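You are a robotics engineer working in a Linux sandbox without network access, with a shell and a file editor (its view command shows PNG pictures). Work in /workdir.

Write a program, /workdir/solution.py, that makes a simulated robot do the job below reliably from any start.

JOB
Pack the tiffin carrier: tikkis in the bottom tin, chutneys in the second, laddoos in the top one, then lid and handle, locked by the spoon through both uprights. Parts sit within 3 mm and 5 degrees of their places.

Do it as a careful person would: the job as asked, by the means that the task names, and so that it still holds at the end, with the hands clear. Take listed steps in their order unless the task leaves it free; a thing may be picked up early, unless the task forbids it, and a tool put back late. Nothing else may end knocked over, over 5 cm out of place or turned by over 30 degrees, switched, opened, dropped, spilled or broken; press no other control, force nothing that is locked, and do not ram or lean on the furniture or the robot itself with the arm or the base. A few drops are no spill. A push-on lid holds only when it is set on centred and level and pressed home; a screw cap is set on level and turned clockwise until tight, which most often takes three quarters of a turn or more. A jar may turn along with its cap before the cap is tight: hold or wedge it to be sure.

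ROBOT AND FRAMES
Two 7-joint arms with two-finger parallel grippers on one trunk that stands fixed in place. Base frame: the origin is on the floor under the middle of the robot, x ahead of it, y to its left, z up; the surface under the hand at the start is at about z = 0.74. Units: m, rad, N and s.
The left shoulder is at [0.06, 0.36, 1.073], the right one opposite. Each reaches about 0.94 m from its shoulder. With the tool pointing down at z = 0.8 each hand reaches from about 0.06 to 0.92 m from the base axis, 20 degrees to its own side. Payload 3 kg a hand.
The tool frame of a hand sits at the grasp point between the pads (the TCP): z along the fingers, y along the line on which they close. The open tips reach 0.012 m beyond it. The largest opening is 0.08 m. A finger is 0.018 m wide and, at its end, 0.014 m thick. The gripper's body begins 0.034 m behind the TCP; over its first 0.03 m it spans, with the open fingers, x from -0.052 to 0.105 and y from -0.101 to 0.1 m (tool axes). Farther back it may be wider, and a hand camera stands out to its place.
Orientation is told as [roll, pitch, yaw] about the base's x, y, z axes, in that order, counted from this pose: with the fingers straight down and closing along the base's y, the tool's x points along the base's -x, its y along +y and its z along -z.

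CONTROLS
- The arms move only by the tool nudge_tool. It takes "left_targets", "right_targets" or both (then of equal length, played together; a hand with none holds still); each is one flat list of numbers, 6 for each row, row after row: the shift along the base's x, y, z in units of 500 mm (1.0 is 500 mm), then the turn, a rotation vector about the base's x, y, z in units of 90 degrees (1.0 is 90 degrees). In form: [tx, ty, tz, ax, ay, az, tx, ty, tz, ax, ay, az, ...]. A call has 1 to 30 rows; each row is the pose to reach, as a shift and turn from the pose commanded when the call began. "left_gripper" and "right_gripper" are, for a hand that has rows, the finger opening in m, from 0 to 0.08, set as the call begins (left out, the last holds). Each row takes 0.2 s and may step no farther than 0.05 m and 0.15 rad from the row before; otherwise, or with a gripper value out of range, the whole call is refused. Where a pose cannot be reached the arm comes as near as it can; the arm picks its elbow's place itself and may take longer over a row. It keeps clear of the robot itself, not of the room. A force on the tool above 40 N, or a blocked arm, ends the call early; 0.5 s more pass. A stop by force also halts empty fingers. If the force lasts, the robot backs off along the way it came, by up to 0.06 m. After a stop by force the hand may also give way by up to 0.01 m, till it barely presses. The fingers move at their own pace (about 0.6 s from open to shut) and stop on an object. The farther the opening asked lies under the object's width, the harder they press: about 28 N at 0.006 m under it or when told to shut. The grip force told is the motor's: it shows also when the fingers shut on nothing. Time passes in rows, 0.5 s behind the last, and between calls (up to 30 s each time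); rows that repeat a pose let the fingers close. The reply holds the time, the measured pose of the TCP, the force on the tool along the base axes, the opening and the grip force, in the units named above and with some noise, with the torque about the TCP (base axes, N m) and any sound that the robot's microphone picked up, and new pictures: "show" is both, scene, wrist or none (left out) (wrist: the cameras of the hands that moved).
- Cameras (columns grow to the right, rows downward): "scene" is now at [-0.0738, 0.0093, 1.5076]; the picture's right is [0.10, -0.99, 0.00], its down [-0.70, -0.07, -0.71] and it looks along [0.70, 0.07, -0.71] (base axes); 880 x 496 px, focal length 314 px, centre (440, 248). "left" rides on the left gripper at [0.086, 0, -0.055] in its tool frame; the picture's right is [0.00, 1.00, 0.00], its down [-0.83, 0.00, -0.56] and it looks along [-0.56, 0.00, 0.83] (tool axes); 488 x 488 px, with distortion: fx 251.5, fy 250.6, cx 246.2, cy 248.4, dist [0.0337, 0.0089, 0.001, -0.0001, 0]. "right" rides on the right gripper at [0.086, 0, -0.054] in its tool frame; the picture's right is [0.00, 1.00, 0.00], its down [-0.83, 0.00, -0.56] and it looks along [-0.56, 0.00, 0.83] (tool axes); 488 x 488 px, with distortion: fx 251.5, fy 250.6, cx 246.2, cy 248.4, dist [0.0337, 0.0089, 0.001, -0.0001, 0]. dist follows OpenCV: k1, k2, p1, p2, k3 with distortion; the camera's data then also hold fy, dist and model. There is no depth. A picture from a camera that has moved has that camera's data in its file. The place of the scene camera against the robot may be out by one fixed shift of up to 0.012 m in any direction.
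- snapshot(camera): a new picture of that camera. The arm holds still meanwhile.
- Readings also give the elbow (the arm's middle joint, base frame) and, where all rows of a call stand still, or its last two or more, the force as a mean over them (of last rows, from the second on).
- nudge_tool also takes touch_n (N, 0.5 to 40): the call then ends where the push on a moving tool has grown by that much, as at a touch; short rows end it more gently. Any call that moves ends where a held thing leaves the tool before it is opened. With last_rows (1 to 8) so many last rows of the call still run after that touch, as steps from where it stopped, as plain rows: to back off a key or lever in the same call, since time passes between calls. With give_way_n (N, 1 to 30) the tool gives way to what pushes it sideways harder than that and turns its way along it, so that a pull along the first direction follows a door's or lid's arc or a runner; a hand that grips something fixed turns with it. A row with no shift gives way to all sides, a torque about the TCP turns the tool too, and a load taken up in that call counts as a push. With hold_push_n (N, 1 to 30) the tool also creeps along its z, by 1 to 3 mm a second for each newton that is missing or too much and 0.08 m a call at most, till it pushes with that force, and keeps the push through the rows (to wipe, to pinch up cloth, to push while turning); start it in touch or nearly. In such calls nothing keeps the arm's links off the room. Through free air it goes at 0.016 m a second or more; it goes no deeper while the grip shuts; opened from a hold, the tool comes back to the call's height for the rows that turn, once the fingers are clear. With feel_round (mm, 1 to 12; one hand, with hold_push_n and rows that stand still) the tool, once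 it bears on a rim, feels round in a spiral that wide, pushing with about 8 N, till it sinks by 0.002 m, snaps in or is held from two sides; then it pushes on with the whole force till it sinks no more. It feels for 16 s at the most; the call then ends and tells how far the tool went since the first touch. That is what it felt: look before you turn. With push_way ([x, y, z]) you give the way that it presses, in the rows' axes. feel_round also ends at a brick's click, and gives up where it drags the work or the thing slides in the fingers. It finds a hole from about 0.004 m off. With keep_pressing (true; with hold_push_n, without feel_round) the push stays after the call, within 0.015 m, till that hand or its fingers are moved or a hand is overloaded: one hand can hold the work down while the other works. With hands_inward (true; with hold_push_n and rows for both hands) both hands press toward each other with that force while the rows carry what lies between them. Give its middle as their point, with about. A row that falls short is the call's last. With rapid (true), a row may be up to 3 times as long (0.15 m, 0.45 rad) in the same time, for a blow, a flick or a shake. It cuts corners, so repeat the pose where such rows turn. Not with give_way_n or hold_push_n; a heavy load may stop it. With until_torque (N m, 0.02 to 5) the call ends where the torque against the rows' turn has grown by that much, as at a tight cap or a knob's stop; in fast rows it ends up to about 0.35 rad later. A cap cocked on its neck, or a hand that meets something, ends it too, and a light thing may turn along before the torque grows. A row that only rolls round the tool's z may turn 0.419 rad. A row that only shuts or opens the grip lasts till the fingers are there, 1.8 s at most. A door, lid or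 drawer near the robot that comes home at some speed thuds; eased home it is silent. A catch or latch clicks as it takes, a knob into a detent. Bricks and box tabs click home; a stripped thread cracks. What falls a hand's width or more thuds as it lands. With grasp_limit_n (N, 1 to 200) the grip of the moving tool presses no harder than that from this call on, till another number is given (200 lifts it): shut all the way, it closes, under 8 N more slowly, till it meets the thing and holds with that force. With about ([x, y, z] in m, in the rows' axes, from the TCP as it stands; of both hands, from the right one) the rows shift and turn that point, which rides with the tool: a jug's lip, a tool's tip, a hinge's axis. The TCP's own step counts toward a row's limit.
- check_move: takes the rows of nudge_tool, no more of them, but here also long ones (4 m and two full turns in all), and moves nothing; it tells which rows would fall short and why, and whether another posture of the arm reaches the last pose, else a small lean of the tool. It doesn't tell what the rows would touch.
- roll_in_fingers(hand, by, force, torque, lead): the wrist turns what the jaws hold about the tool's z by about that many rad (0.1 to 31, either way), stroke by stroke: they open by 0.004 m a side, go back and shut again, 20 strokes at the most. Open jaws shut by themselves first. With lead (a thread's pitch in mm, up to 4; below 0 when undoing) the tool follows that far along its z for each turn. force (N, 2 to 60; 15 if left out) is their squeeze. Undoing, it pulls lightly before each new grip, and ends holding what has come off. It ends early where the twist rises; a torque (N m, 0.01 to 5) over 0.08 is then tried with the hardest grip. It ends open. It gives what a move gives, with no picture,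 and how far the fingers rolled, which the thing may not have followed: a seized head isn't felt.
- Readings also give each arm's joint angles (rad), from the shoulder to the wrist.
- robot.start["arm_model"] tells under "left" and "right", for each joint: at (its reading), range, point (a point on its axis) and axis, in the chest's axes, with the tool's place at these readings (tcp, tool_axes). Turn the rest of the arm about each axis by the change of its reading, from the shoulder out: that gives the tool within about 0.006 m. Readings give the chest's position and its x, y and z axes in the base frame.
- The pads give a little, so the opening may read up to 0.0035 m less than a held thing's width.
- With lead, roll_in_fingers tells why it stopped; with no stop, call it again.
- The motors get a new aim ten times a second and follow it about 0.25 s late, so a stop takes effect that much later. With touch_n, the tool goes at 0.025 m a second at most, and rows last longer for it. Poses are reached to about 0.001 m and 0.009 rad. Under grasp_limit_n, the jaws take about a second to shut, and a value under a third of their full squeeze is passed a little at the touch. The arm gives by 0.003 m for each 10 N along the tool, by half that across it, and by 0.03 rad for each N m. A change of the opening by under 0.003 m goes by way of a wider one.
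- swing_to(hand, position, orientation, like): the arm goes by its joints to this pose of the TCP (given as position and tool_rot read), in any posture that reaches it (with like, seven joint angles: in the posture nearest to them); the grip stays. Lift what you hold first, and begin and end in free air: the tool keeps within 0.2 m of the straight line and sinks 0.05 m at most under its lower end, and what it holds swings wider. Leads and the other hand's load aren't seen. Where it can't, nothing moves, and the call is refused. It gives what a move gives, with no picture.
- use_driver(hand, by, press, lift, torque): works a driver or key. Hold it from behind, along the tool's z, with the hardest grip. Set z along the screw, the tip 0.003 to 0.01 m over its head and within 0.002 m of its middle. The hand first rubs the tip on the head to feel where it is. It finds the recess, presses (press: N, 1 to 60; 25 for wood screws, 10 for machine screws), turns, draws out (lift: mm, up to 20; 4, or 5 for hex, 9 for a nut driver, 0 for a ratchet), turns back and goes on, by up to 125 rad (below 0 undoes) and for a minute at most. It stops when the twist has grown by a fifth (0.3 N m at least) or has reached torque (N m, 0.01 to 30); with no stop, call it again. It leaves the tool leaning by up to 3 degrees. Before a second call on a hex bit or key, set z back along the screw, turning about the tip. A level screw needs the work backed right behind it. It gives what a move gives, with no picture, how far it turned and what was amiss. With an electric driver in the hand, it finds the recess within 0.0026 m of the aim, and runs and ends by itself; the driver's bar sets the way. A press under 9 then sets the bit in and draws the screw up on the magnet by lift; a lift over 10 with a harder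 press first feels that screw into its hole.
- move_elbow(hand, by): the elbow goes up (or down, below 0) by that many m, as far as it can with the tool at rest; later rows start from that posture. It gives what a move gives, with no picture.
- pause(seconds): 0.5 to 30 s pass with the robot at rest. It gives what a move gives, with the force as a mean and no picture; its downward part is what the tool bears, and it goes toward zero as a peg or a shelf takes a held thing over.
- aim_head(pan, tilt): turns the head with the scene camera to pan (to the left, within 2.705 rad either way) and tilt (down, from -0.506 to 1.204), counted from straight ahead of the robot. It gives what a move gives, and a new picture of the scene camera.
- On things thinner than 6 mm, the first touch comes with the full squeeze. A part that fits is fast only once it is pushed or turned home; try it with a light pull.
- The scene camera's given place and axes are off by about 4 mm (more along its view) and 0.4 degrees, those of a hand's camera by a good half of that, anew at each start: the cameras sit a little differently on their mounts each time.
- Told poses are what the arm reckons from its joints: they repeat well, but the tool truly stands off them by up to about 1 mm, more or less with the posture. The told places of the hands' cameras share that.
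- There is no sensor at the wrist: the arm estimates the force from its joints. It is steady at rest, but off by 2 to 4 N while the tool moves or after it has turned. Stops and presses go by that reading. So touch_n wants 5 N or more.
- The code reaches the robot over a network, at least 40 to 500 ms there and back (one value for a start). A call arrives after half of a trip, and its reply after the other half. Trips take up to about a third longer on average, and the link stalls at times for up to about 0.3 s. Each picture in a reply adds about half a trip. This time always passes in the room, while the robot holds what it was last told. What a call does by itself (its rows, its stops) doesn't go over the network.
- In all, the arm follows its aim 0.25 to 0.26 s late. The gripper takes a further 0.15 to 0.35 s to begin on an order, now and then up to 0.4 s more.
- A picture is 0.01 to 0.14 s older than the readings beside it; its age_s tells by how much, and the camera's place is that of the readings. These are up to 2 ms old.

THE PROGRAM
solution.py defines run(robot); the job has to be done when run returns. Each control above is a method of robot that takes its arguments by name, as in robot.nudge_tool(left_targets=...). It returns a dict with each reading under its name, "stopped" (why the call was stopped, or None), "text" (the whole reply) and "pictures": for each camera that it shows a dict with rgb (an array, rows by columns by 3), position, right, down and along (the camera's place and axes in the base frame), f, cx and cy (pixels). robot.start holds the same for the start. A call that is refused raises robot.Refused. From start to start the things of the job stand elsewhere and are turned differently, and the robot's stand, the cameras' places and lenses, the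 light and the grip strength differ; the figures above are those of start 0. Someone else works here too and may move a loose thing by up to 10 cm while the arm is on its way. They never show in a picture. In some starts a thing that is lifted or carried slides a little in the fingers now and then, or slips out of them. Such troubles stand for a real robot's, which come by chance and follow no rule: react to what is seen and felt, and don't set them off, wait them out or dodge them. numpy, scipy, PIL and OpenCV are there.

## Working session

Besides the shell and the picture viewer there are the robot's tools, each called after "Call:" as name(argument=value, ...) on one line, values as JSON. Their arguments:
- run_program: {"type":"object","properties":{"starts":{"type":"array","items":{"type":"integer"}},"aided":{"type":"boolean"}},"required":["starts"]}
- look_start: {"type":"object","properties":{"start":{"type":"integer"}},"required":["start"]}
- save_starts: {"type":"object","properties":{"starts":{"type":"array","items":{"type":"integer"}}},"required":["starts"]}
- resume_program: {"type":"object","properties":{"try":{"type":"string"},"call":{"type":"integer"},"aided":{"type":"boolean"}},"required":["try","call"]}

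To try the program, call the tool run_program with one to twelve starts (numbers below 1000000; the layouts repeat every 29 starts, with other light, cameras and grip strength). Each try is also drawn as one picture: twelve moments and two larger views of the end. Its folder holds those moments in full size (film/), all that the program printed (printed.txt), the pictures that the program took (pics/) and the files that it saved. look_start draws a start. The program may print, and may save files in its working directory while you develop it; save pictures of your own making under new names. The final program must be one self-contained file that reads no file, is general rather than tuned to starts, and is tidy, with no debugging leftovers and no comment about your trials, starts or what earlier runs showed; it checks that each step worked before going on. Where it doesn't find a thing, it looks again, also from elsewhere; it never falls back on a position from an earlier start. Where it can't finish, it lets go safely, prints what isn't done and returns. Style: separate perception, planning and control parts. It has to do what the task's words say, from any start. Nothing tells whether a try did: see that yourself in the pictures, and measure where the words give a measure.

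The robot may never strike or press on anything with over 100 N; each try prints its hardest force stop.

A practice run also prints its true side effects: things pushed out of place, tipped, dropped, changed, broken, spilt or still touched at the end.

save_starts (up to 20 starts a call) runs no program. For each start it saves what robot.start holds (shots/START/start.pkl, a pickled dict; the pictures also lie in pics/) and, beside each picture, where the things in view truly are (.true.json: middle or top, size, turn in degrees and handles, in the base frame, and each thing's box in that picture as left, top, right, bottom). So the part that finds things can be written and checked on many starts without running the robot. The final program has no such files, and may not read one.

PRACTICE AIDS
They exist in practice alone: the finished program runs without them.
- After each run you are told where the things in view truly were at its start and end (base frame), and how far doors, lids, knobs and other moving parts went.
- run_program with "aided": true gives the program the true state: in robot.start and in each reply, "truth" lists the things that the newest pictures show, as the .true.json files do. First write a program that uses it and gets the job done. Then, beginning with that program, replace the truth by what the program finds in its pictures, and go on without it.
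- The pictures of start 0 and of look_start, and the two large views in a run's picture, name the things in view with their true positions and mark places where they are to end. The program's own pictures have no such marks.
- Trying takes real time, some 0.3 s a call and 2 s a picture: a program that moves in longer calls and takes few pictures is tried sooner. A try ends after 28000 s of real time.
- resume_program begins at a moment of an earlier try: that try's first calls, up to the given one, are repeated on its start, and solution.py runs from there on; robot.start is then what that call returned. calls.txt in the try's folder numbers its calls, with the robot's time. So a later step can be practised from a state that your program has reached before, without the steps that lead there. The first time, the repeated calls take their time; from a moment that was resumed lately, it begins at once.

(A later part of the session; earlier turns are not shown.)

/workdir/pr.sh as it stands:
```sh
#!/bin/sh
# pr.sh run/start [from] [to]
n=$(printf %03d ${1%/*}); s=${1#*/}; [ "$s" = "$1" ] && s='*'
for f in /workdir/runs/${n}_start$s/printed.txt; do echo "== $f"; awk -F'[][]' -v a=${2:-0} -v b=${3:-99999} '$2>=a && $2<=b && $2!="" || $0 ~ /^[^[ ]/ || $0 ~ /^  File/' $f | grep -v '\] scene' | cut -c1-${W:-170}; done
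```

```bash
cd /workdir; W=150 ./pr.sh 14 | grep -B1 '==\|Trouble\|Error\|feel' | head -80
```

```text
== /workdir/runs/014_start0/printed.txt
--
[310] follow frame [-2.5  1.5 -0.   1.3 -1.5  2. ] 0.39 330
[310] Trouble: the frame is not where it was
--
[364] tip [73.5 -1.3  0.1] [ 0.2  0.3 -0.8]
[371] Trouble: the left arm fell 0.077 m short
--
  File "solution.py", line 1971, in push_spoon_home
NameError: name 'found' is not defined. Did you mean: 'round'?
== /workdir/runs/014_start3/printed.txt
--
[93] follow tin [-1.  -0.5  0.1 -0.8 -0.5  1.6] 0.66 276
[95] feel [-0.1 -0.2  5.3 -5.3 -0.8  2.5] stopped in row 4 (right hand): the force on the tool changed by as muc [ 0.2 -0.2  0.4]
--
[259] follow tin [ 7.9  4.4  1.  -0.6 -3.5 -4.1] 0.69 237
[261] feel [ 0.1  0.6  9.6  9.2 -7.3  4.1] stopped in row 4 (right hand): the force on the tool changed by as muc [-2.  -2.5  2.7]
[261] Trouble: the laddoo met something on its way into the tin
[263] feel [-0.4 -1.3  0.  -6.1  4.8 -0.3] stopped in row 2 (right hand): the force on the tool changed by as muc [-2.  -1.4  2.4]
--
[335] follow frame [ 0.5  1.4  1.6 -0.  -0.  -0. ] 0.48 124
[337] feel [-0.6 -0.1  1.3  3.   0.5 -4.4] stopped in row 13 (right hand): the force on the tool changed by as mu [-3.8 -0.2  1.4]
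--
[378] tip [73.3  1.   0.5] [ 1.2 -2.6 -0.4]
[383] Trouble: the left arm fell 0.015 m short
[385] Trouble: the left arm fell 0.013 m short
[387] Trouble: the left arm fell 0.013 m short
[389] Trouble: the left arm fell 0.013 m short
[391] Trouble: the left arm fell 0.013 m short
--
  File "solution.py", line 1552, in go
<run_path>.Trouble: the left arm fell 0.013 m short
== /workdir/runs/014_start4/printed.txt
--
[184] in hand tin [ 0.1 -0.1 -0.2  1.6 -0.3  0. ] 0.68 77
[186] feel [-0.   0.   1.1 -1.7 -2.6  2.5] stopped in row 1 (left hand): the force on the tool changed by as much [-0.2  1.9 -0.2]
--
[243] width 0.0 0.0
[243] Trouble: the laddoo is not in the fingers
--
[360] tip [72.8  0.5  1. ] [ 0.6 -2.8 -1.3]
[365] Trouble: the left arm fell 0.019 m short
[367] Trouble: the left arm fell 0.016 m short
[369] Trouble: the left arm fell 0.016 m short
[371] Trouble: the left arm fell 0.016 m short
[373] Trouble: the left arm fell 0.016 m short
--
  File "solution.py", line 1552, in go
<run_path>.Trouble: the left arm fell 0.016 m short
== /workdir/runs/014_start5/printed.txt
--
[45] in hand tin [ 0.1 -0.1 -0.1  0.6  1.5 -0. ] 0.67 88
[47] feel [ 0.3  0.3  1.  -1.9 -1.3 -1.1] stopped in row 1 (left hand): the force on the tool changed by as much [0.1 1.2 1.1]
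--
[120] in hand tikki [ 0.1  0.   0.5 -0.  -0.  -0. ] 0.51 31
[121] Trouble: the right arm was stopped in row 7 (right hand): the held thing left the tool; the commanded pose is now the measured one
[123] feel [ 0.5 -1.4 15.7 -4.7  2.1 -2.4] stopped in row 2 (right hand): the force on the tool changed by as muc [0.1 0.5 1.3]
--
[375] tip [68.4  0.5  0.6] [ 1.8 -0.5 -0.9]
[377] feel [ 0.7 -1.6 -0.3  2.4 -0.3  6.1] stopped in row 1 (right hand): the held thing left the tool; the comma [-0.1 -0.9 -0.1]
[377] Trouble: the right arm was stopped in row 1 (right hand): the held thing left the tool; the commanded pose is now the measured one
[398] Trouble: there is no tin in reach
--
[417] seated? 3 [-0.8  0.  -0.5] 0.7
[417] Trouble: the handle is not to be seen
--
[436] seated? 3 [-0.5 -0.4 -0.1] 0.5
[436] Trouble: the handle is not to be seen
--
[455] seated? 3 [-1.2  0.3 -0.5] 0.4
[455] Trouble: the handle is not to be seen
```

```bash
cd /workdir; ls; wc -l src/*.py; cat src/00_head.py src/60_control.py
```

```text
build.sh
cal.py
card1.pkl
delta1.pkl
dev.py
ed.py
explib.py
fing.py
geo.py
lib.py
m2.py
m3.py
m4.py
o1.txt
o2.txt
pics
pr.sh
rec.py
runs
s80.pkl
sh.py
shots
solution.py
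src
start0
t1.py
t10.py
t11.py
t12.py
t13.py
t14.py
t2.py
t3.py
t4.py
t5.py
t6.py
t7.py
t8.py
t9.py
t_survey.py
tab.py
v
vw.py
  107 src/00_head.py
  400 src/20_camera.py
  258 src/30_shapes.py
  360 src/40_find.py
  295 src/50_plan.py
  149 src/60_control.py
  456 src/70_job.py
 2025 total
"""Packs a three-tin tiffin carrier with two arms.

The file has four parts: perception (pictures to poses), planning (poses to
reachable, collision-free hand poses), control (hand poses to robot calls) and
the job itself, which runs the steps in order and checks each of them.
Poses are 4x4 matrices in the base frame; units are m, rad and N.
"""
import itertools

import cv2
import numpy as np
from scipy import fft, ndimage
from scipy.optimize import least_squares
from scipy.spatial import cKDTree
from scipy.spatial.transform import Rotation

# ============================================================================
# Geometry
# ============================================================================

X, Y, Z = np.eye(3)
DEG = np.pi / 180
TOOL_DOWN = np.diag([-1.0, 1.0, -1.0])


def norm(v):
    return np.sqrt(np.einsum("...i,...i", v, v))


def unit(v):
    v = np.asarray(v, float)
    return v / np.maximum(norm(v), 1e-12)[..., None]


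def turn(vector):
    """Rotation matrix of a rotation vector."""
    return Rotation.from_rotvec(vector).as_matrix()


def turn_vector(matrix):
    return Rotation.from_matrix(matrix).as_rotvec()


def turn_onto(a, b):
    """The smallest rotation that takes direction a to direction b."""
    axis = np.cross(a, b)
    if norm(axis) < 1e-9:
        return np.eye(3) if a @ b > 0 else turn(np.pi * unit(np.cross(a, X + 0.1 * Y)))
    return turn(unit(axis) * np.arctan2(norm(axis), a @ b))


def heading(angle):
    return np.stack([np.cos(angle), np.sin(angle), np.zeros_like(angle)], -1)


def bearing(v):
    return np.arctan2(v[..., 1], v[..., 0])


def wrap(angle, period=2 * np.pi):
    return (angle + period / 2) % period - period / 2


def make_pose(position=(0, 0, 0), rotation=None):
    pose = np.eye(4)
    pose[:3, 3] = position
    if rotation is not None:
        pose[:3, :3] = rotation
    return pose


def level_pose(position, yaw=0.0):
    return make_pose(position, turn(yaw * Z))


def inverse(pose):
    return make_pose(-pose[:3, :3].T @ pose[:3, 3], pose[:3, :3].T)


def apply(pose, points):
    return np.asarray(points, float) @ pose[:3, :3].T + pose[:3, 3]


def shifted(pose, shift):
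    return make_pose(pose[:3, 3] + shift, pose[:3, :3])


def stepped(pose, step):
    """The pose shifted by step[:3] and turned about its own origin by step[3:]."""
    return make_pose(pose[:3, 3] + step[:3], turn(step[3:]) @ pose[:3, :3])


def step_between(a, b):
    return np.r_[b[:3, 3] - a[:3, 3], turn_vector(b[:3, :3] @ a[:3, :3].T)]


def blend(a, b, share):
    return stepped(a, share * step_between(a, b))


def tilt_of(pose):
    return np.arccos(np.clip(pose[2, 2], -1, 1))


def flat_distance(a, b):
    return norm(a[:2, 3] - b[:2, 3])


# ============================================================================
# Control
# ============================================================================

class Trouble(Exception):
    """A step did not go as planned; the job looks again and tries anew."""


def timed_legs(path, stride):
    """Cuts a path at its corners into legs of rows that speed up and slow down gently."""
    points = path[:1]
    for pose in path[1:]:
        if np.abs(step_between(points[-1], pose)).max() > 5e-5:
            points.append(pose)
    if len(points) == 1:
        return [points]
    steps = np.array([step_between(a, b) for a, b in zip(points, points[1:])])
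    steps /= np.repeat([stride, 0.135], 3)
    marks = np.r_[0, np.cumsum(np.maximum(norm(steps[:, :3]), norm(steps[:, 3:])))]
    corners = marks[np.r_[True, (unit(steps[1:]) * unit(steps[:-1])).sum(1) < 0.4, True]]
    cuts = np.unique(np.concatenate([ticks(a, b, 19) for a, b in zip(corners, corners[1:])]))
    legs = []
    for begin, length in zip(cuts, np.diff(cuts)):
        rows = np.arange(np.ceil(length + min(2, 2 * length)))
        speeds = np.minimum(3, np.minimum(rows + 1, len(rows) - rows))
        places = np.interp(begin + length * np.cumsum(speeds) / speeds.sum(), marks,
                           np.arange(len(points)))
        legs.append([blend(points[k], points[k + 1], place - k) for k, place in
                     zip(np.minimum(places.astype(int), len(points) - 2), places)])
    return legs


class Rig:
    """The robot, its latest readings and its two arms."""

    def __init__(self, robot):
        self.robot, self.readings = robot, dict(robot.start)
        self.arms = {side: Arm(self, side) for side in ("left", "right")}
        self.left, self.right = self.arms.values()

    def call(self, control, **arguments):
        try:
            reply = getattr(self.robot, control)(**arguments)
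        except self.robot.Refused as refusal:
            raise Trouble(f"{control} was refused: {refusal}") from refusal
        self.readings.update(reply)
        return reply

    def other(self, arm):
        return self.right if arm is self.left else self.left

    def nudge(self, rows, **options):
        """Plays rows of poses on one arm or both. Gives why that stopped early, or None."""
        count = max(map(len, rows.values()))
        for arm, poses in rows.items():
            steps = [step_between(arm.aim, pose) for pose in (poses + poses[-1:] * count)[:count]]
            options[arm.side + "_targets"] = (steps / np.repeat([0.5, np.pi / 2], 3)).ravel().tolist()
        stopped = self.call("nudge_tool", **options)["stopped"]
        for arm, poses in rows.items():
            lost = stopped or arm.miss(poses[-1]) > 0.003
            arm.aim = blend(poses[-1], arm.pose, 1 if lost else 0.2)
        return stopped

    def go_both(self, goals):
        """Moves both arms straight through free air."""
        legs = {arm: timed_legs([arm.aim, goal], 0.045) for arm, goal in goals.items()}
        for k in range(max(map(len, legs.values()))):
            stopped = self.nudge({arm: own[k] + own[k][-1:] for arm, own in legs.items() if k < len(own)})
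            if stopped:
                raise Trouble(f"the arms were stopped: {stopped}")


class Arm:
    """One arm with its gripper and camera."""

    def __init__(self, rig, side):
        self.rig, self.side = rig, side
        self.mount = inverse(self.pose) @ camera_pose(rig.readings["pictures"][side])
        self.mount_error = np.zeros(6)
        self.aim = self.pose  # the commanded pose, which rows count from

    def reading(self, name):
        return np.array(self.rig.readings[f"{self.side}_{name}"], float)

    @property
    def pose(self):
        attitude = Rotation.from_euler("xyz", self.reading("tool_rot")).as_matrix()
        return make_pose(self.reading("position"), attitude @ TOOL_DOWN)

    @property
    def opening(self):
        return float(self.reading("width"))

    def look(self, with_readings=False):
        if with_readings:
            self.rig.nudge({self: [self.aim]}, show="wrist")
        else:
            self.rig.call("snapshot", camera=self.side)
        picture = self.rig.readings["pictures"][self.side]
        view = View(picture, camera_pose(picture) @ inverse(self.mount), self.opening)
        view.correct(self.mount_error)
        return view

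    def play(self, path, stride, dwell=0, **options):
        """Follows a path in as few calls as it can. Gives why that stopped early, or None."""
        calls = []
        for leg in timed_legs([self.aim, *path], stride):
            if calls and len(calls[-1]) + len(leg) <= 22:
                calls[-1] += leg
            else:
                calls.append(leg)
        calls[-1] += calls[-1][-1:] * dwell
        for rows in calls:
            if stopped := self.rig.nudge({self: rows}, **options):
                return stopped
        return None

    def miss(self, goal):
        """How far the tool is from a pose; a turn counts by what it moves 0.1 m away."""
        step = step_between(self.pose, goal)
        return max(norm(step[:3]), 0.1 * norm(step[3:]))

    def go(self, *path, stride=0.04, opening=None):
        """Follows a path through free air, setting the fingers on the way."""
        options = {} if opening is None else {self.side + "_gripper": opening}
        for way in (path, path[-1:]):
            if stopped := self.play(way, stride, dwell=1, **options):
                raise Trouble(f"the {self.side} arm was {stopped}")
            if self.miss(path[-1]) < 0.003:
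                return
        raise Trouble(f"the {self.side} arm fell {self.miss(path[-1]):.3f} m short")

    def feel(self, *path, touch=9, stride=0.04):
        """Follows a path slowly until a touch. Gives how far from its end the tool stopped."""
        stopped = self.play(path, stride, touch_n=touch)
        if stopped: print("feel", (step_between(path[-1], self.pose) * 1e3).round(1), stopped[:70], self.reading("force"))  # DBG
        if stopped and "as much as was asked" not in stopped:
            raise Trouble(f"the {self.side} arm was {stopped}")
        return norm(path[-1][:3, 3] - self.pose[:3, 3])

    def fingers(self, opening, force=200):
        self.rig.nudge({self: [self.aim]}, grasp_limit_n=force, **{self.side + "_gripper": opening})
        for _ in range(4):
            before = self.opening
            if abs(before - opening) < 0.001 or opening == 0 and self.reading("finger_force") > 5:
                break
            self.rig.call("pause", seconds=0.5)
```

```bash
cd /workdir; cat src/70_job.py
```

```text
# ============================================================================
# The job
# ============================================================================

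SURVEY = [(0.56, 0.17, -0.32, 1.10), (0.56, 0.40, -0.10, 1.10), (0.56, 0.60, 0.12, 1.10),
          (0.68, 0.50, 0.0, 1.02), (0.68, 0.25, -0.22, 1.02)]  # x, left y, right y, z
RESTS = {"left": make_pose((0.50, 0.60, 1.08), TOOL_DOWN),
         "right": make_pose((0.50, -0.52, 1.08), TOOL_DOWN)}
WIDE_OPEN = 0.08
LYING = spread_of(0.01, 0.0002, 0.01, 1e-3)


class Hold:
    """A thing in a hand."""

    def __init__(self, arm, thing, plan):
        self.arm, self.thing, self.plan = arm, thing, plan
        self.origin, self.in_hand = thing.pose, inverse(arm.aim) @ thing.pose

    def points(self):
        return np.vstack([hand_points(self.plan.grip.width),
                          apply(self.in_hand, self.thing.shape.skin[::7])])

    def tool_for(self, pose):
        return pose @ inverse(self.in_hand)

    def is_firm(self):
        width = self.plan.grip.width
        return 0.7 * width - 0.0008 < self.arm.opening < width + 0.006

    def check(self, *views, blockers=()):
        """Makes sure that the thing is still held, and measures how it lies in the fingers."""
        shape = self.thing.shape
        if not self.is_firm():
            raise Trouble(f"the {shape.name} is not in the fingers")
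        if views:
            tool = self.arm.pose if shape is SPOON else views[0].tool
            in_hand = fit_in_hand(shape, self.in_hand, tool, views, blockers)
            if in_hand is None:
                raise Trouble(f"the {shape.name} does not lie in the fingers as it should")
            self.in_hand, self.thing.pose = in_hand, tool @ in_hand


class Job:
    """Packs the carrier step by step, from whatever state it finds it in."""

    def __init__(self, robot):
        self.rig = Rig(robot)
        self.scene, self.hold, self.calibrated = None, None, False
        self.filled = 0

    # ---- looking

    def survey(self):
        """Looks over the whole table with both hands' cameras and finds everything anew."""
        views = {arm: [] for arm in self.rig.arms.values()}
        for x, *ys, z in SURVEY:
            self.rig.go_both({arm: make_pose((x, y, z), TOOL_DOWN) for arm, y in zip(views, ys)})
            for arm in views:
                views[arm].append(arm.look())
        if not self.calibrated:
            for arm in views:
                arm.mount_error = calibrate_mount(views[arm])
            self.calibrated = True
            __import__("pickle").dump({a.side: a.mount_error for a in views}, open("mount.pkl", "wb"))  # DBG
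        scene = Scene(sum(views.values(), []), self.scene.furnishings if self.scene else ())
        if scene.frame is None:
            raise Trouble("the frame is not to be seen")
        self.scene, self.filled = scene, max(self.filled, len(scene.stack) - 1)
        print("scene", [(t.shape.name, t.position.round(3).tolist(), round(tilt_of(t.pose) / DEG)) for t in scene.things])  # DBG

    def refind(self, thing, views, spread, also_hidden_by=()):
        blockers = [*self.scene.blockers(thing), *also_hidden_by]
        if not follow(thing, views, blockers, spread):
            raise Trouble(f"the {thing.shape.name} is not where it was")

    def refind_carrier(self, views):
        """Measures the frame and its top tin again; what they hold goes along."""
        scene = self.scene
        held = [self.hold.thing] if self.hold else []
        before = scene.frame.pose
        self.refind(scene.frame, views, spread_of(0.01, 0.0003, 0.002, 0.003), held)
        scene.frame.pose = levelled(scene.frame.pose, TABLE_Z)
        for thing in scene.stack + scene.packed:
            thing.pose = scene.frame.pose @ inverse(before) @ thing.pose
        if scene.stack:
            self.refind(scene.stack[-1], views, spread_of(0.01, 0.0005, 0.003), held)

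    def look_at(self, arm, target, distance, depression, **choices):
        tool = viewpoint(self.scene, arm.side, target, distance, depression * DEG, **choices)
        if tool is None:
            raise Trouble(f"the {arm.side} hand finds no place to look from")
        self.travel(arm, tool, WIDE_OPEN)
        return arm.look(with_readings=bool(self.hold))

    def inspect(self, arm, *hiding):
        """Two views into the carrier, in which the frame is measured again."""
        frame = self.scene.frame
        target = seat(frame, max(1, len(self.scene.stack)))[:3, 3]
        views = [self.look_at(arm, target, 0.23, 80), self.look_at(arm, target, 0.27, 58)]
        self.refind(frame, views, spread_of(0.01, 0.0003, 0.002, 0.05), hiding)
        frame.pose = levelled(frame.pose, TABLE_Z)
        return views

    # ---- moving

    def travel(self, arm, goal, opening=None, stay_above=False):
        """Brings a hand, with what it holds, over everything to a pose or to above it."""
        hold = self.hold if self.hold and self.hold.arm is arm else None
        relief = Relief(self.scene.besides(hold and hold.thing))
        points = hold.points() if hold else hand_points(max(arm.opening, opening or 0))
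        path = relief.route(arm.side, arm.aim, goal, points)
        arm.go(*path[:-1] if stay_above else path, opening=opening)

    def call_on(self, side):
        """Gives one arm the table; the other goes to its side."""
        arm = self.rig.arms[side]
        other = self.rig.other(arm)
        if other.miss(RESTS[other.side]) > 0.02:
            self.travel(other, RESTS[other.side], WIDE_OPEN)
        return arm

    def take(self, thing, plan):
        """Picks a thing up, after a last look at it."""
        arm, grip = self.call_on(plan.side), plan.grip
        print("take", thing.shape.name, plan.side, "cost", round(plan.cost, 1), "lean", round(tilt_of(grip.tool @ make_pose((0, 0, 0), TOOL_DOWN)) / DEG), "raised", plan.raised, "drop", plan.drop)  # DBG
        thing.pose = spun(thing.pose, plan.spin)
        self.travel(arm, shifted(thing.pose @ grip.tool, 0.075 * Z), max(0.05, grip.opening))
        food = isinstance(thing.shape, FoodShape)
        self.refind(thing, [arm.look()], LYING if food else spread_of(0.01, 0.0005, 0.01, 0.05))
        tool = shifted(thing.pose @ grip.tool, plan.raised * Z)
        arm.go(shifted(tool, 0.032 * Z), opening=grip.opening)
        if arm.feel(tool) > 0.003:
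            raise Trouble(f"the fingers met something on their way to the {thing.shape.name}")
        self.hold = Hold(arm, thing, plan)
        arm.fingers(0, grip.force)
        print("width", arm.opening, arm.reading("finger_force"))  # DBG
        self.hold.check()
        arm.go(shifted(tool, 0.03 * Z), stride=0.02)
        self.hold.check(*[] if thing.shape is SPOON else [arm.look()])
        return self.hold

    def let_go(self, *way_out):
        """Opens the fingers just enough and draws the hand back."""
        hold, self.hold = self.hold, None
        hold.thing.pose = hold.arm.pose @ hold.in_hand
        hold.arm.fingers(max(hold.plan.grip.release, 0.011))
        hold.arm.go(*way_out, stride=0.025)

    # ---- the steps

    def stand_frame(self):
        """Moves the empty frame to where both arms reach it, with its uprights left and right."""
        scene = self.scene
        goal = frame_stand(scene)
        if goal is None:
            return
        plan = plan_transfer(Relief(scene.besides(scene.frame)), scene.frame, [goal])
        if plan is None:
            raise Trouble("no hand can move the frame")
        hold = self.take(scene.frame, plan)
        goal = spun(goal, plan.goal_spin)
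        self.travel(hold.arm, hold.tool_for(shifted(goal, 0.025 * Z)))
        hold.check(hold.arm.look())
        hold.arm.feel(hold.tool_for(shifted(goal, 0.015 * Z)), hold.tool_for(shifted(goal, -0.001 * Z)))
        self.let_go(shifted(hold.arm.aim, 0.075 * Z))
        scene.frame.pose = level_pose((*scene.frame.position[:2], TABLE_Z), 90 * DEG)
        self.inspect(hold.arm)

    def stack_vessel(self, shape):
        """Lowers a tin, or the lid, between the uprights onto the stack."""
        scene, level = self.scene, len(self.scene.stack)
        plans = [(plan_transfer(Relief(scene.besides(thing)), thing, [seat(scene.frame, level)],
                                sides=("left", "right")), thing)
                 for thing in scene.loose if thing.shape is shape]
        if not any(plan for plan, _ in plans):
            raise Trouble(f"there is no {shape.name} in reach")
        plan, vessel = min((pair for pair in plans if pair[0]), key=lambda pair: pair[0].cost)
        hold = self.take(vessel, plan)
        arm = hold.arm

        def over_seat(height):
            goal = spun(seat(scene.frame, level), plan.goal_spin)
            goal[:2, 3] = [scene.frame, *scene.stack][-1].position[:2]
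            return hold.tool_for(shifted(goal, height * Z))

        clear = UPRIGHT_TOP - level * TIN_PITCH + 0.015
        aside = over_seat(clear) @ make_pose(hold.in_hand[:3, 3] * (0, 1.7, 0))
        self.travel(arm, aside)
        view = arm.look()
        hold.check(view)
        self.refind_carrier([view])
        arm.go(over_seat(clear))
        if arm.feel(over_seat(0.011)) > 0.002:
            raise Trouble(f"the {shape.name} caught on the uprights")
        hold.check(hold.arm.look())
        arm.go(over_seat(0.009))
        short = arm.feel(over_seat(-0.001))
        print("short", short, arm.reading("force"), (step_between(over_seat(0), arm.pose) * 1e3).round(1))  # DBG
        self.let_go(shifted(arm.aim, 0.10 * Z))
        self.add_to_stack(arm, vessel)

    def add_to_stack(self, arm, part):
        """Checks that a part has gone home on the stack."""
        scene = self.scene
        self.refind(part, self.inspect(arm), spread_of())
        if not scene.is_seated(part, len(scene.stack)):
            raise Trouble(f"the {part.shape.name} is not seated")
        scene.loose.remove(part)
        scene.stack.append(part)
        scene.packed = []

    def park(self, food):
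        """Stands a piece of food upright in a free place, for a better grip."""
        scene = self.scene
        goals = parking_places(scene, food)
        plan = goals and plan_transfer(Relief(scene.besides(food)), food, goals, 0.004)
        if not plan:
            raise Trouble(f"no hand can get at the {food.shape.name}")
        hold = self.take(food, plan)
        goal = shifted(spun(goals[plan.goal], plan.goal_spin), (plan.drop + 0.001) * Z)
        self.travel(hold.arm, hold.tool_for(shifted(goal, 0.02 * Z)))
        hold.check(hold.arm.look())
        hold.arm.feel(hold.tool_for(goal))
        self.let_go(shifted(hold.arm.aim, 0.075 * Z))
        food.pose = goals[plan.goal]
        self.refind(food, [hold.arm.look()], spread_of(0.02, 0.0002, 0.01, 1e-3))

    def pack(self, food):
        """Puts a piece of food in a free one of its places in the top tin."""
        scene = self.scene
        free = [k for k, place in enumerate(food_places(scene, food.shape))
                if all(flat_distance(place, other.pose) > 0.025 for other in scene.packed)]
        for parked in (False, True):
            relief = Relief(scene.besides(food))
            plan = plan_transfer(relief, food, [food_places(scene, food.shape)[k] for k in free], 0.02)
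            if parked or plan and plan.cost < 16:
                break
            self.park(food)
        if plan is None:
            raise Trouble(f"no hand can put the {food.shape.name} in its place")
        hold = self.take(food, plan)
        arm = hold.arm

        def place():
            return spun(food_places(scene, food.shape)[free[plan.goal]], plan.goal_spin)

        def way_in():
            tool = hold.tool_for(place())
            tool[2, 3] = max(tool[2, 3], (place() @ plan.grip.tool)[2, 3] + plan.raised + plan.drop)
            gate = Relief(scene.besides(food)).gate(arm.side, tool, hand_points(plan.grip.release))
            return gate, shifted(tool, 0.03 * Z), shifted(tool, 0.0005 * Z)

        self.travel(arm, shifted(way_in()[0], 0.04 * Z), stay_above=True)
        above = arm.pose
        view = arm.look()
        hold.check(view)
        self.refind_carrier([view])
        gate, over, tool = way_in()
        arm.go(gate, stride=0.025)
        if arm.feel(over, tool) > 0.008:
            raise Trouble(f"the {food.shape.name} met something on its way into the tin")
        print("at", arm.reading("force"), (step_between(tool, arm.pose) * 1e3).round(1))  # DBG
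        self.let_go(over, gate, make_pose((*gate[:2, 3], above[2, 3]), gate[:3, :3]))
        scene.loose.remove(food)
        scene.packed.append(food)
        food.pose = place()
        view = arm.look()
        self.refind_carrier([view])
        self.refind(food, [view], LYING)

    def loose(self, shape):
        things = [thing for thing in self.scene.loose if thing.shape is shape]
        if not things:
            raise Trouble(f"the {shape.name} is not to be seen")
        return things

    def fill_tin(self):
        scene, menu = self.scene, MENU[self.filled]
        for shape, places in menu.items():
            for _ in range(len(places) - sum(food.shape is shape for food in scene.packed)):
                self.pack(min(self.loose(shape), key=lambda food: food.position[1]))
        arm = min(self.rig.arms.values(), key=lambda arm: flat_distance(arm.aim, scene.frame.pose))
        views = self.inspect(self.call_on(arm.side))
        self.refind(scene.stack[-1], views, spread_of())
        scene.count_packed(Overlay(views))
        if len(scene.packed) < sum(map(len, menu.values())):
            raise Trouble("a piece of food is missing from the tin")
        self.filled += 1

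    def fit_handle(self):
        """Lowers the handle's slots over the tips of the uprights."""
        scene, handle = self.scene, self.loose(HANDLE)[0]
        plan = plan_transfer(Relief(scene.besides(handle)), handle, [seat(scene.frame, 4)])
        if plan is None:
            raise Trouble("no hand can bring the handle to the carrier")
        hold = self.take(handle, plan)
        arm, tips = hold.arm, Thing(FRAME_TOP, scene.frame.pose)

        def over_tips(along, across, height):
            return hold.tool_for(spun(tips.pose @ make_pose((along, across, UPRIGHT_TOP + height)),
                                      plan.goal_spin))

        self.travel(arm, over_tips(0, 0.032, 0.012))
        views = [arm.look()]
        hold.check(views[0])
        views[0].blockers = [Thing(HANDLE, handle.pose)]
        arm.go(over_tips(0, -0.032, 0.012), stride=0.02)
        views.append(arm.look())
        hold.check(views[1])
        views[1].blockers = [handle]
        if not follow(tips, views, scene.stack, spread_of(0.01, 0.001, 1e-4, 1e-4)):
            raise Trouble("the uprights are not where they were")
        for along in (0, 0.0013, -0.0013):
            arm.go(over_tips(along, 0, 0.006), stride=0.02)
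            if arm.feel(over_tips(along, 0, SEAT_HEIGHTS[4] - UPRIGHT_TOP), touch=7, stride=0.0025) < 0.004:
                break
            arm.go(over_tips(along, 0, 0.006), stride=0.02)
            hold.check(arm.look())
        else:
            raise Trouble("the handle does not go over the uprights")
        hold.check(arm.look(), blockers=[tips])
        self.let_go(shifted(arm.aim, 0.04 * Z))
        self.add_to_stack(arm, handle)

    def ready_spoon(self, spoon):
        """Lays the spoon on its rests so that it can be gripped next to the bowl."""
        goal = spoon_place(self.scene)
        plan = plan_transfer(Relief(self.scene.besides(spoon)), spoon, [goal], grips=SPOON_MIDDLE_GRIPS)
        if plan is None:
            raise Trouble("no hand can get at the spoon")
        hold = self.take(spoon, plan)
        self.travel(hold.arm, hold.tool_for(shifted(goal, 0.02 * Z)))
        hold.arm.feel(hold.tool_for(goal))
        self.let_go(shifted(hold.arm.aim, 0.075 * Z))
        views = [hold.arm.look(), self.look_at(hold.arm, spoon.position, 0.2, 40, azimuths=np.arange(-30, 31, 15) * DEG)]
        pivot = make_pose((0.027 - STEM_HALF) * X)
        tipped = pose_grid(goal @ pivot, x=(0.006, 0.002), y=(0.004, 0.001), ry=(8 * DEG, DEG), rz=(3 * DEG, DEG)) @ inverse(pivot)
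        spoon.pose = rank_poses(SPOON.edges, tipped, views)[0]
        self.refind(spoon, views, [0.003, 0.003, 0.003, 0.002, 0.1, 0.1])

    def lock(self):
        """Threads the spoon through both uprights while the left hand's camera watches."""
        scene, spoon, left = self.scene, self.loose(SPOON)[0], self.rig.left
        nearly_home = seat(scene.frame, 5) @ make_pose(-0.03 * X)
        for readied in (False, True):
            plan = plan_transfer(Relief(scene.besides(spoon)), spoon, [nearly_home], sides=("right",))
            if plan or readied:
                break
            self.ready_spoon(spoon)
        if plan is None:
            raise Trouble("the right hand cannot bring the spoon to the carrier")
        hold = self.take(spoon, plan)
        arm, tips = hold.arm, Thing(FRAME_TOP, scene.frame.pose)

        def tip_at(along):
            return hold.tool_for(tips.pose @ make_pose((along - STEM_HALF, 0, HOLE_Z - STEM_HEIGHT / 2)))

        def measure(*views):
            """Measures the spoon against the holes. Gives how far the uprights have moved."""
            before = tips.pose
            spread = [0.01, 0.01, 0.01, 1e-4, 1e-3, 0.02] if len(views) > 1 else [0.01, 2e-5, 1e-3, 1e-4, 1e-3, 1e-4]
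            if not follow(tips, views, scene.stack, spread):
                raise Trouble("the uprights are not where they were")
            hold.check(*views, blockers=[tips, *scene.stack])
            print("tip", (apply(inverse(tips.pose) @ spoon.pose, (STEM_HALF, 0, 0.0015 - HOLE_Z)) * 1e3).round(1), arm.reading("force"))  # DBG
            return norm(apply(before, HOLE_Z * Z) - apply(tips.pose, HOLE_Z * Z))

        self.travel(arm, tip_at(-0.095))
        spoon.pose = arm.aim @ hold.in_hand
        target = apply(tips.pose, (-0.04, 0, HOLE_Z))
        facing = bearing(tips.pose[:3, 0]) - np.arange(100, 121, 10) * DEG
        measure(self.look_at(left, target, 0.24, 50, azimuths=facing - 15 * DEG),
                self.look_at(left, target, 0.21, 17, azimuths=facing))
        for upright in (-UPRIGHT_X, UPRIGHT_X):
            for _ in range(4):
                arm.feel(tip_at(upright - 0.012), tip_at(upright - 0.005))
                measure(left.look(with_readings=True))
                arm.go(tip_at(upright - 0.004))
                short = arm.feel(tip_at(upright + 0.003))
                if measure(left.look(with_readings=True)) < 0.0015 and short < 0.0015:
                    break
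            else:
                raise Trouble("the spoon does not go into the hole")
        arm.feel(tip_at(0.0765))
        self.let_go(shifted(arm.aim, 0.04 * Z))
        scene.loose.remove(spoon)
        scene.stack.append(spoon)

    def push_spoon_home(self):
        """Pushes on the end of the bowl until the stem is centred in the frame."""
        scene, arm, left = self.scene, self.rig.right, self.rig.left
        spoon, tips = scene.stack[-1], Thing(FRAME_TOP, scene.frame.pose)
        target = apply(tips.pose, (-0.03, 0, HOLE_Z))
        facing = bearing(tips.pose[:3, 0]) - np.arange(90, 121, 10) * DEG
        beyond = 0.0
        for _ in range(4):
            views = [self.look_at(left, target, 0.21, depression, azimuths=facing) for depression in (30, 55)]
            if not follow(tips, views, scene.stack, spread_of(0.01, 0.002, 1e-4, 0.02)):
                raise Trouble("the uprights are not where they were")
            if not found:
                raise Trouble("the spoon is not in the uprights")
            spoon.pose = found[0].pose
            lacking = -apply(inverse(tips.pose), spoon.position)[0]
            if lacking < 0.0012:
                return
            beyond += lacking * (_ > 0)
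            end = seat(scene.frame, 5) @ make_pose((beyond - STEM_HALF - 0.046 - 0.009, 0, 0.006), TOOL_DOWN)
            start = shifted(end, -(lacking + 0.008) * scene.frame.pose[:3, 0])
            self.travel(arm, start, 0.0)
            arm.feel(end)
            arm.go(start)

    def carry_on(self):
        self.survey()
        if not self.scene.stack:
            self.stand_frame()
        while len(self.scene.stack) < 4:
            if self.filled < len(self.scene.stack):
                self.fill_tin()
            self.stack_vessel(STACK[len(self.scene.stack)])
        if len(self.scene.stack) < 5:
            self.fit_handle()
        if len(self.scene.stack) < 6:
            self.lock()
        self.push_spoon_home()

    def make_safe(self):
        """Puts back what is held and raises the open hands."""
        hold = self.hold
        try:
            if hold and hold.is_firm():
                self.travel(hold.arm, hold.tool_for(shifted(hold.origin, 0.02 * Z)))
                hold.arm.feel(hold.tool_for(hold.origin))
        finally:
            if hold:
                self.let_go(shifted(hold.arm.aim, 0.05 * Z))
        for arm in self.rig.arms.values():
            arm.go(shifted(arm.aim, max(0, 0.99 - arm.aim[2, 3]) * Z))
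        for arm in self.rig.arms.values():
            self.travel(arm, RESTS[arm.side], WIDE_OPEN)


def run(robot):
    np.set_printoptions(suppress=True, linewidth=200)  # DBG
    job = Job(robot)
    for _ in range(6):
        try:
            if job.scene:
                job.make_safe()
            job.carry_on()
            break
        except Trouble as trouble:
            print(f"Trouble: {trouble}")
    job.make_safe()
```

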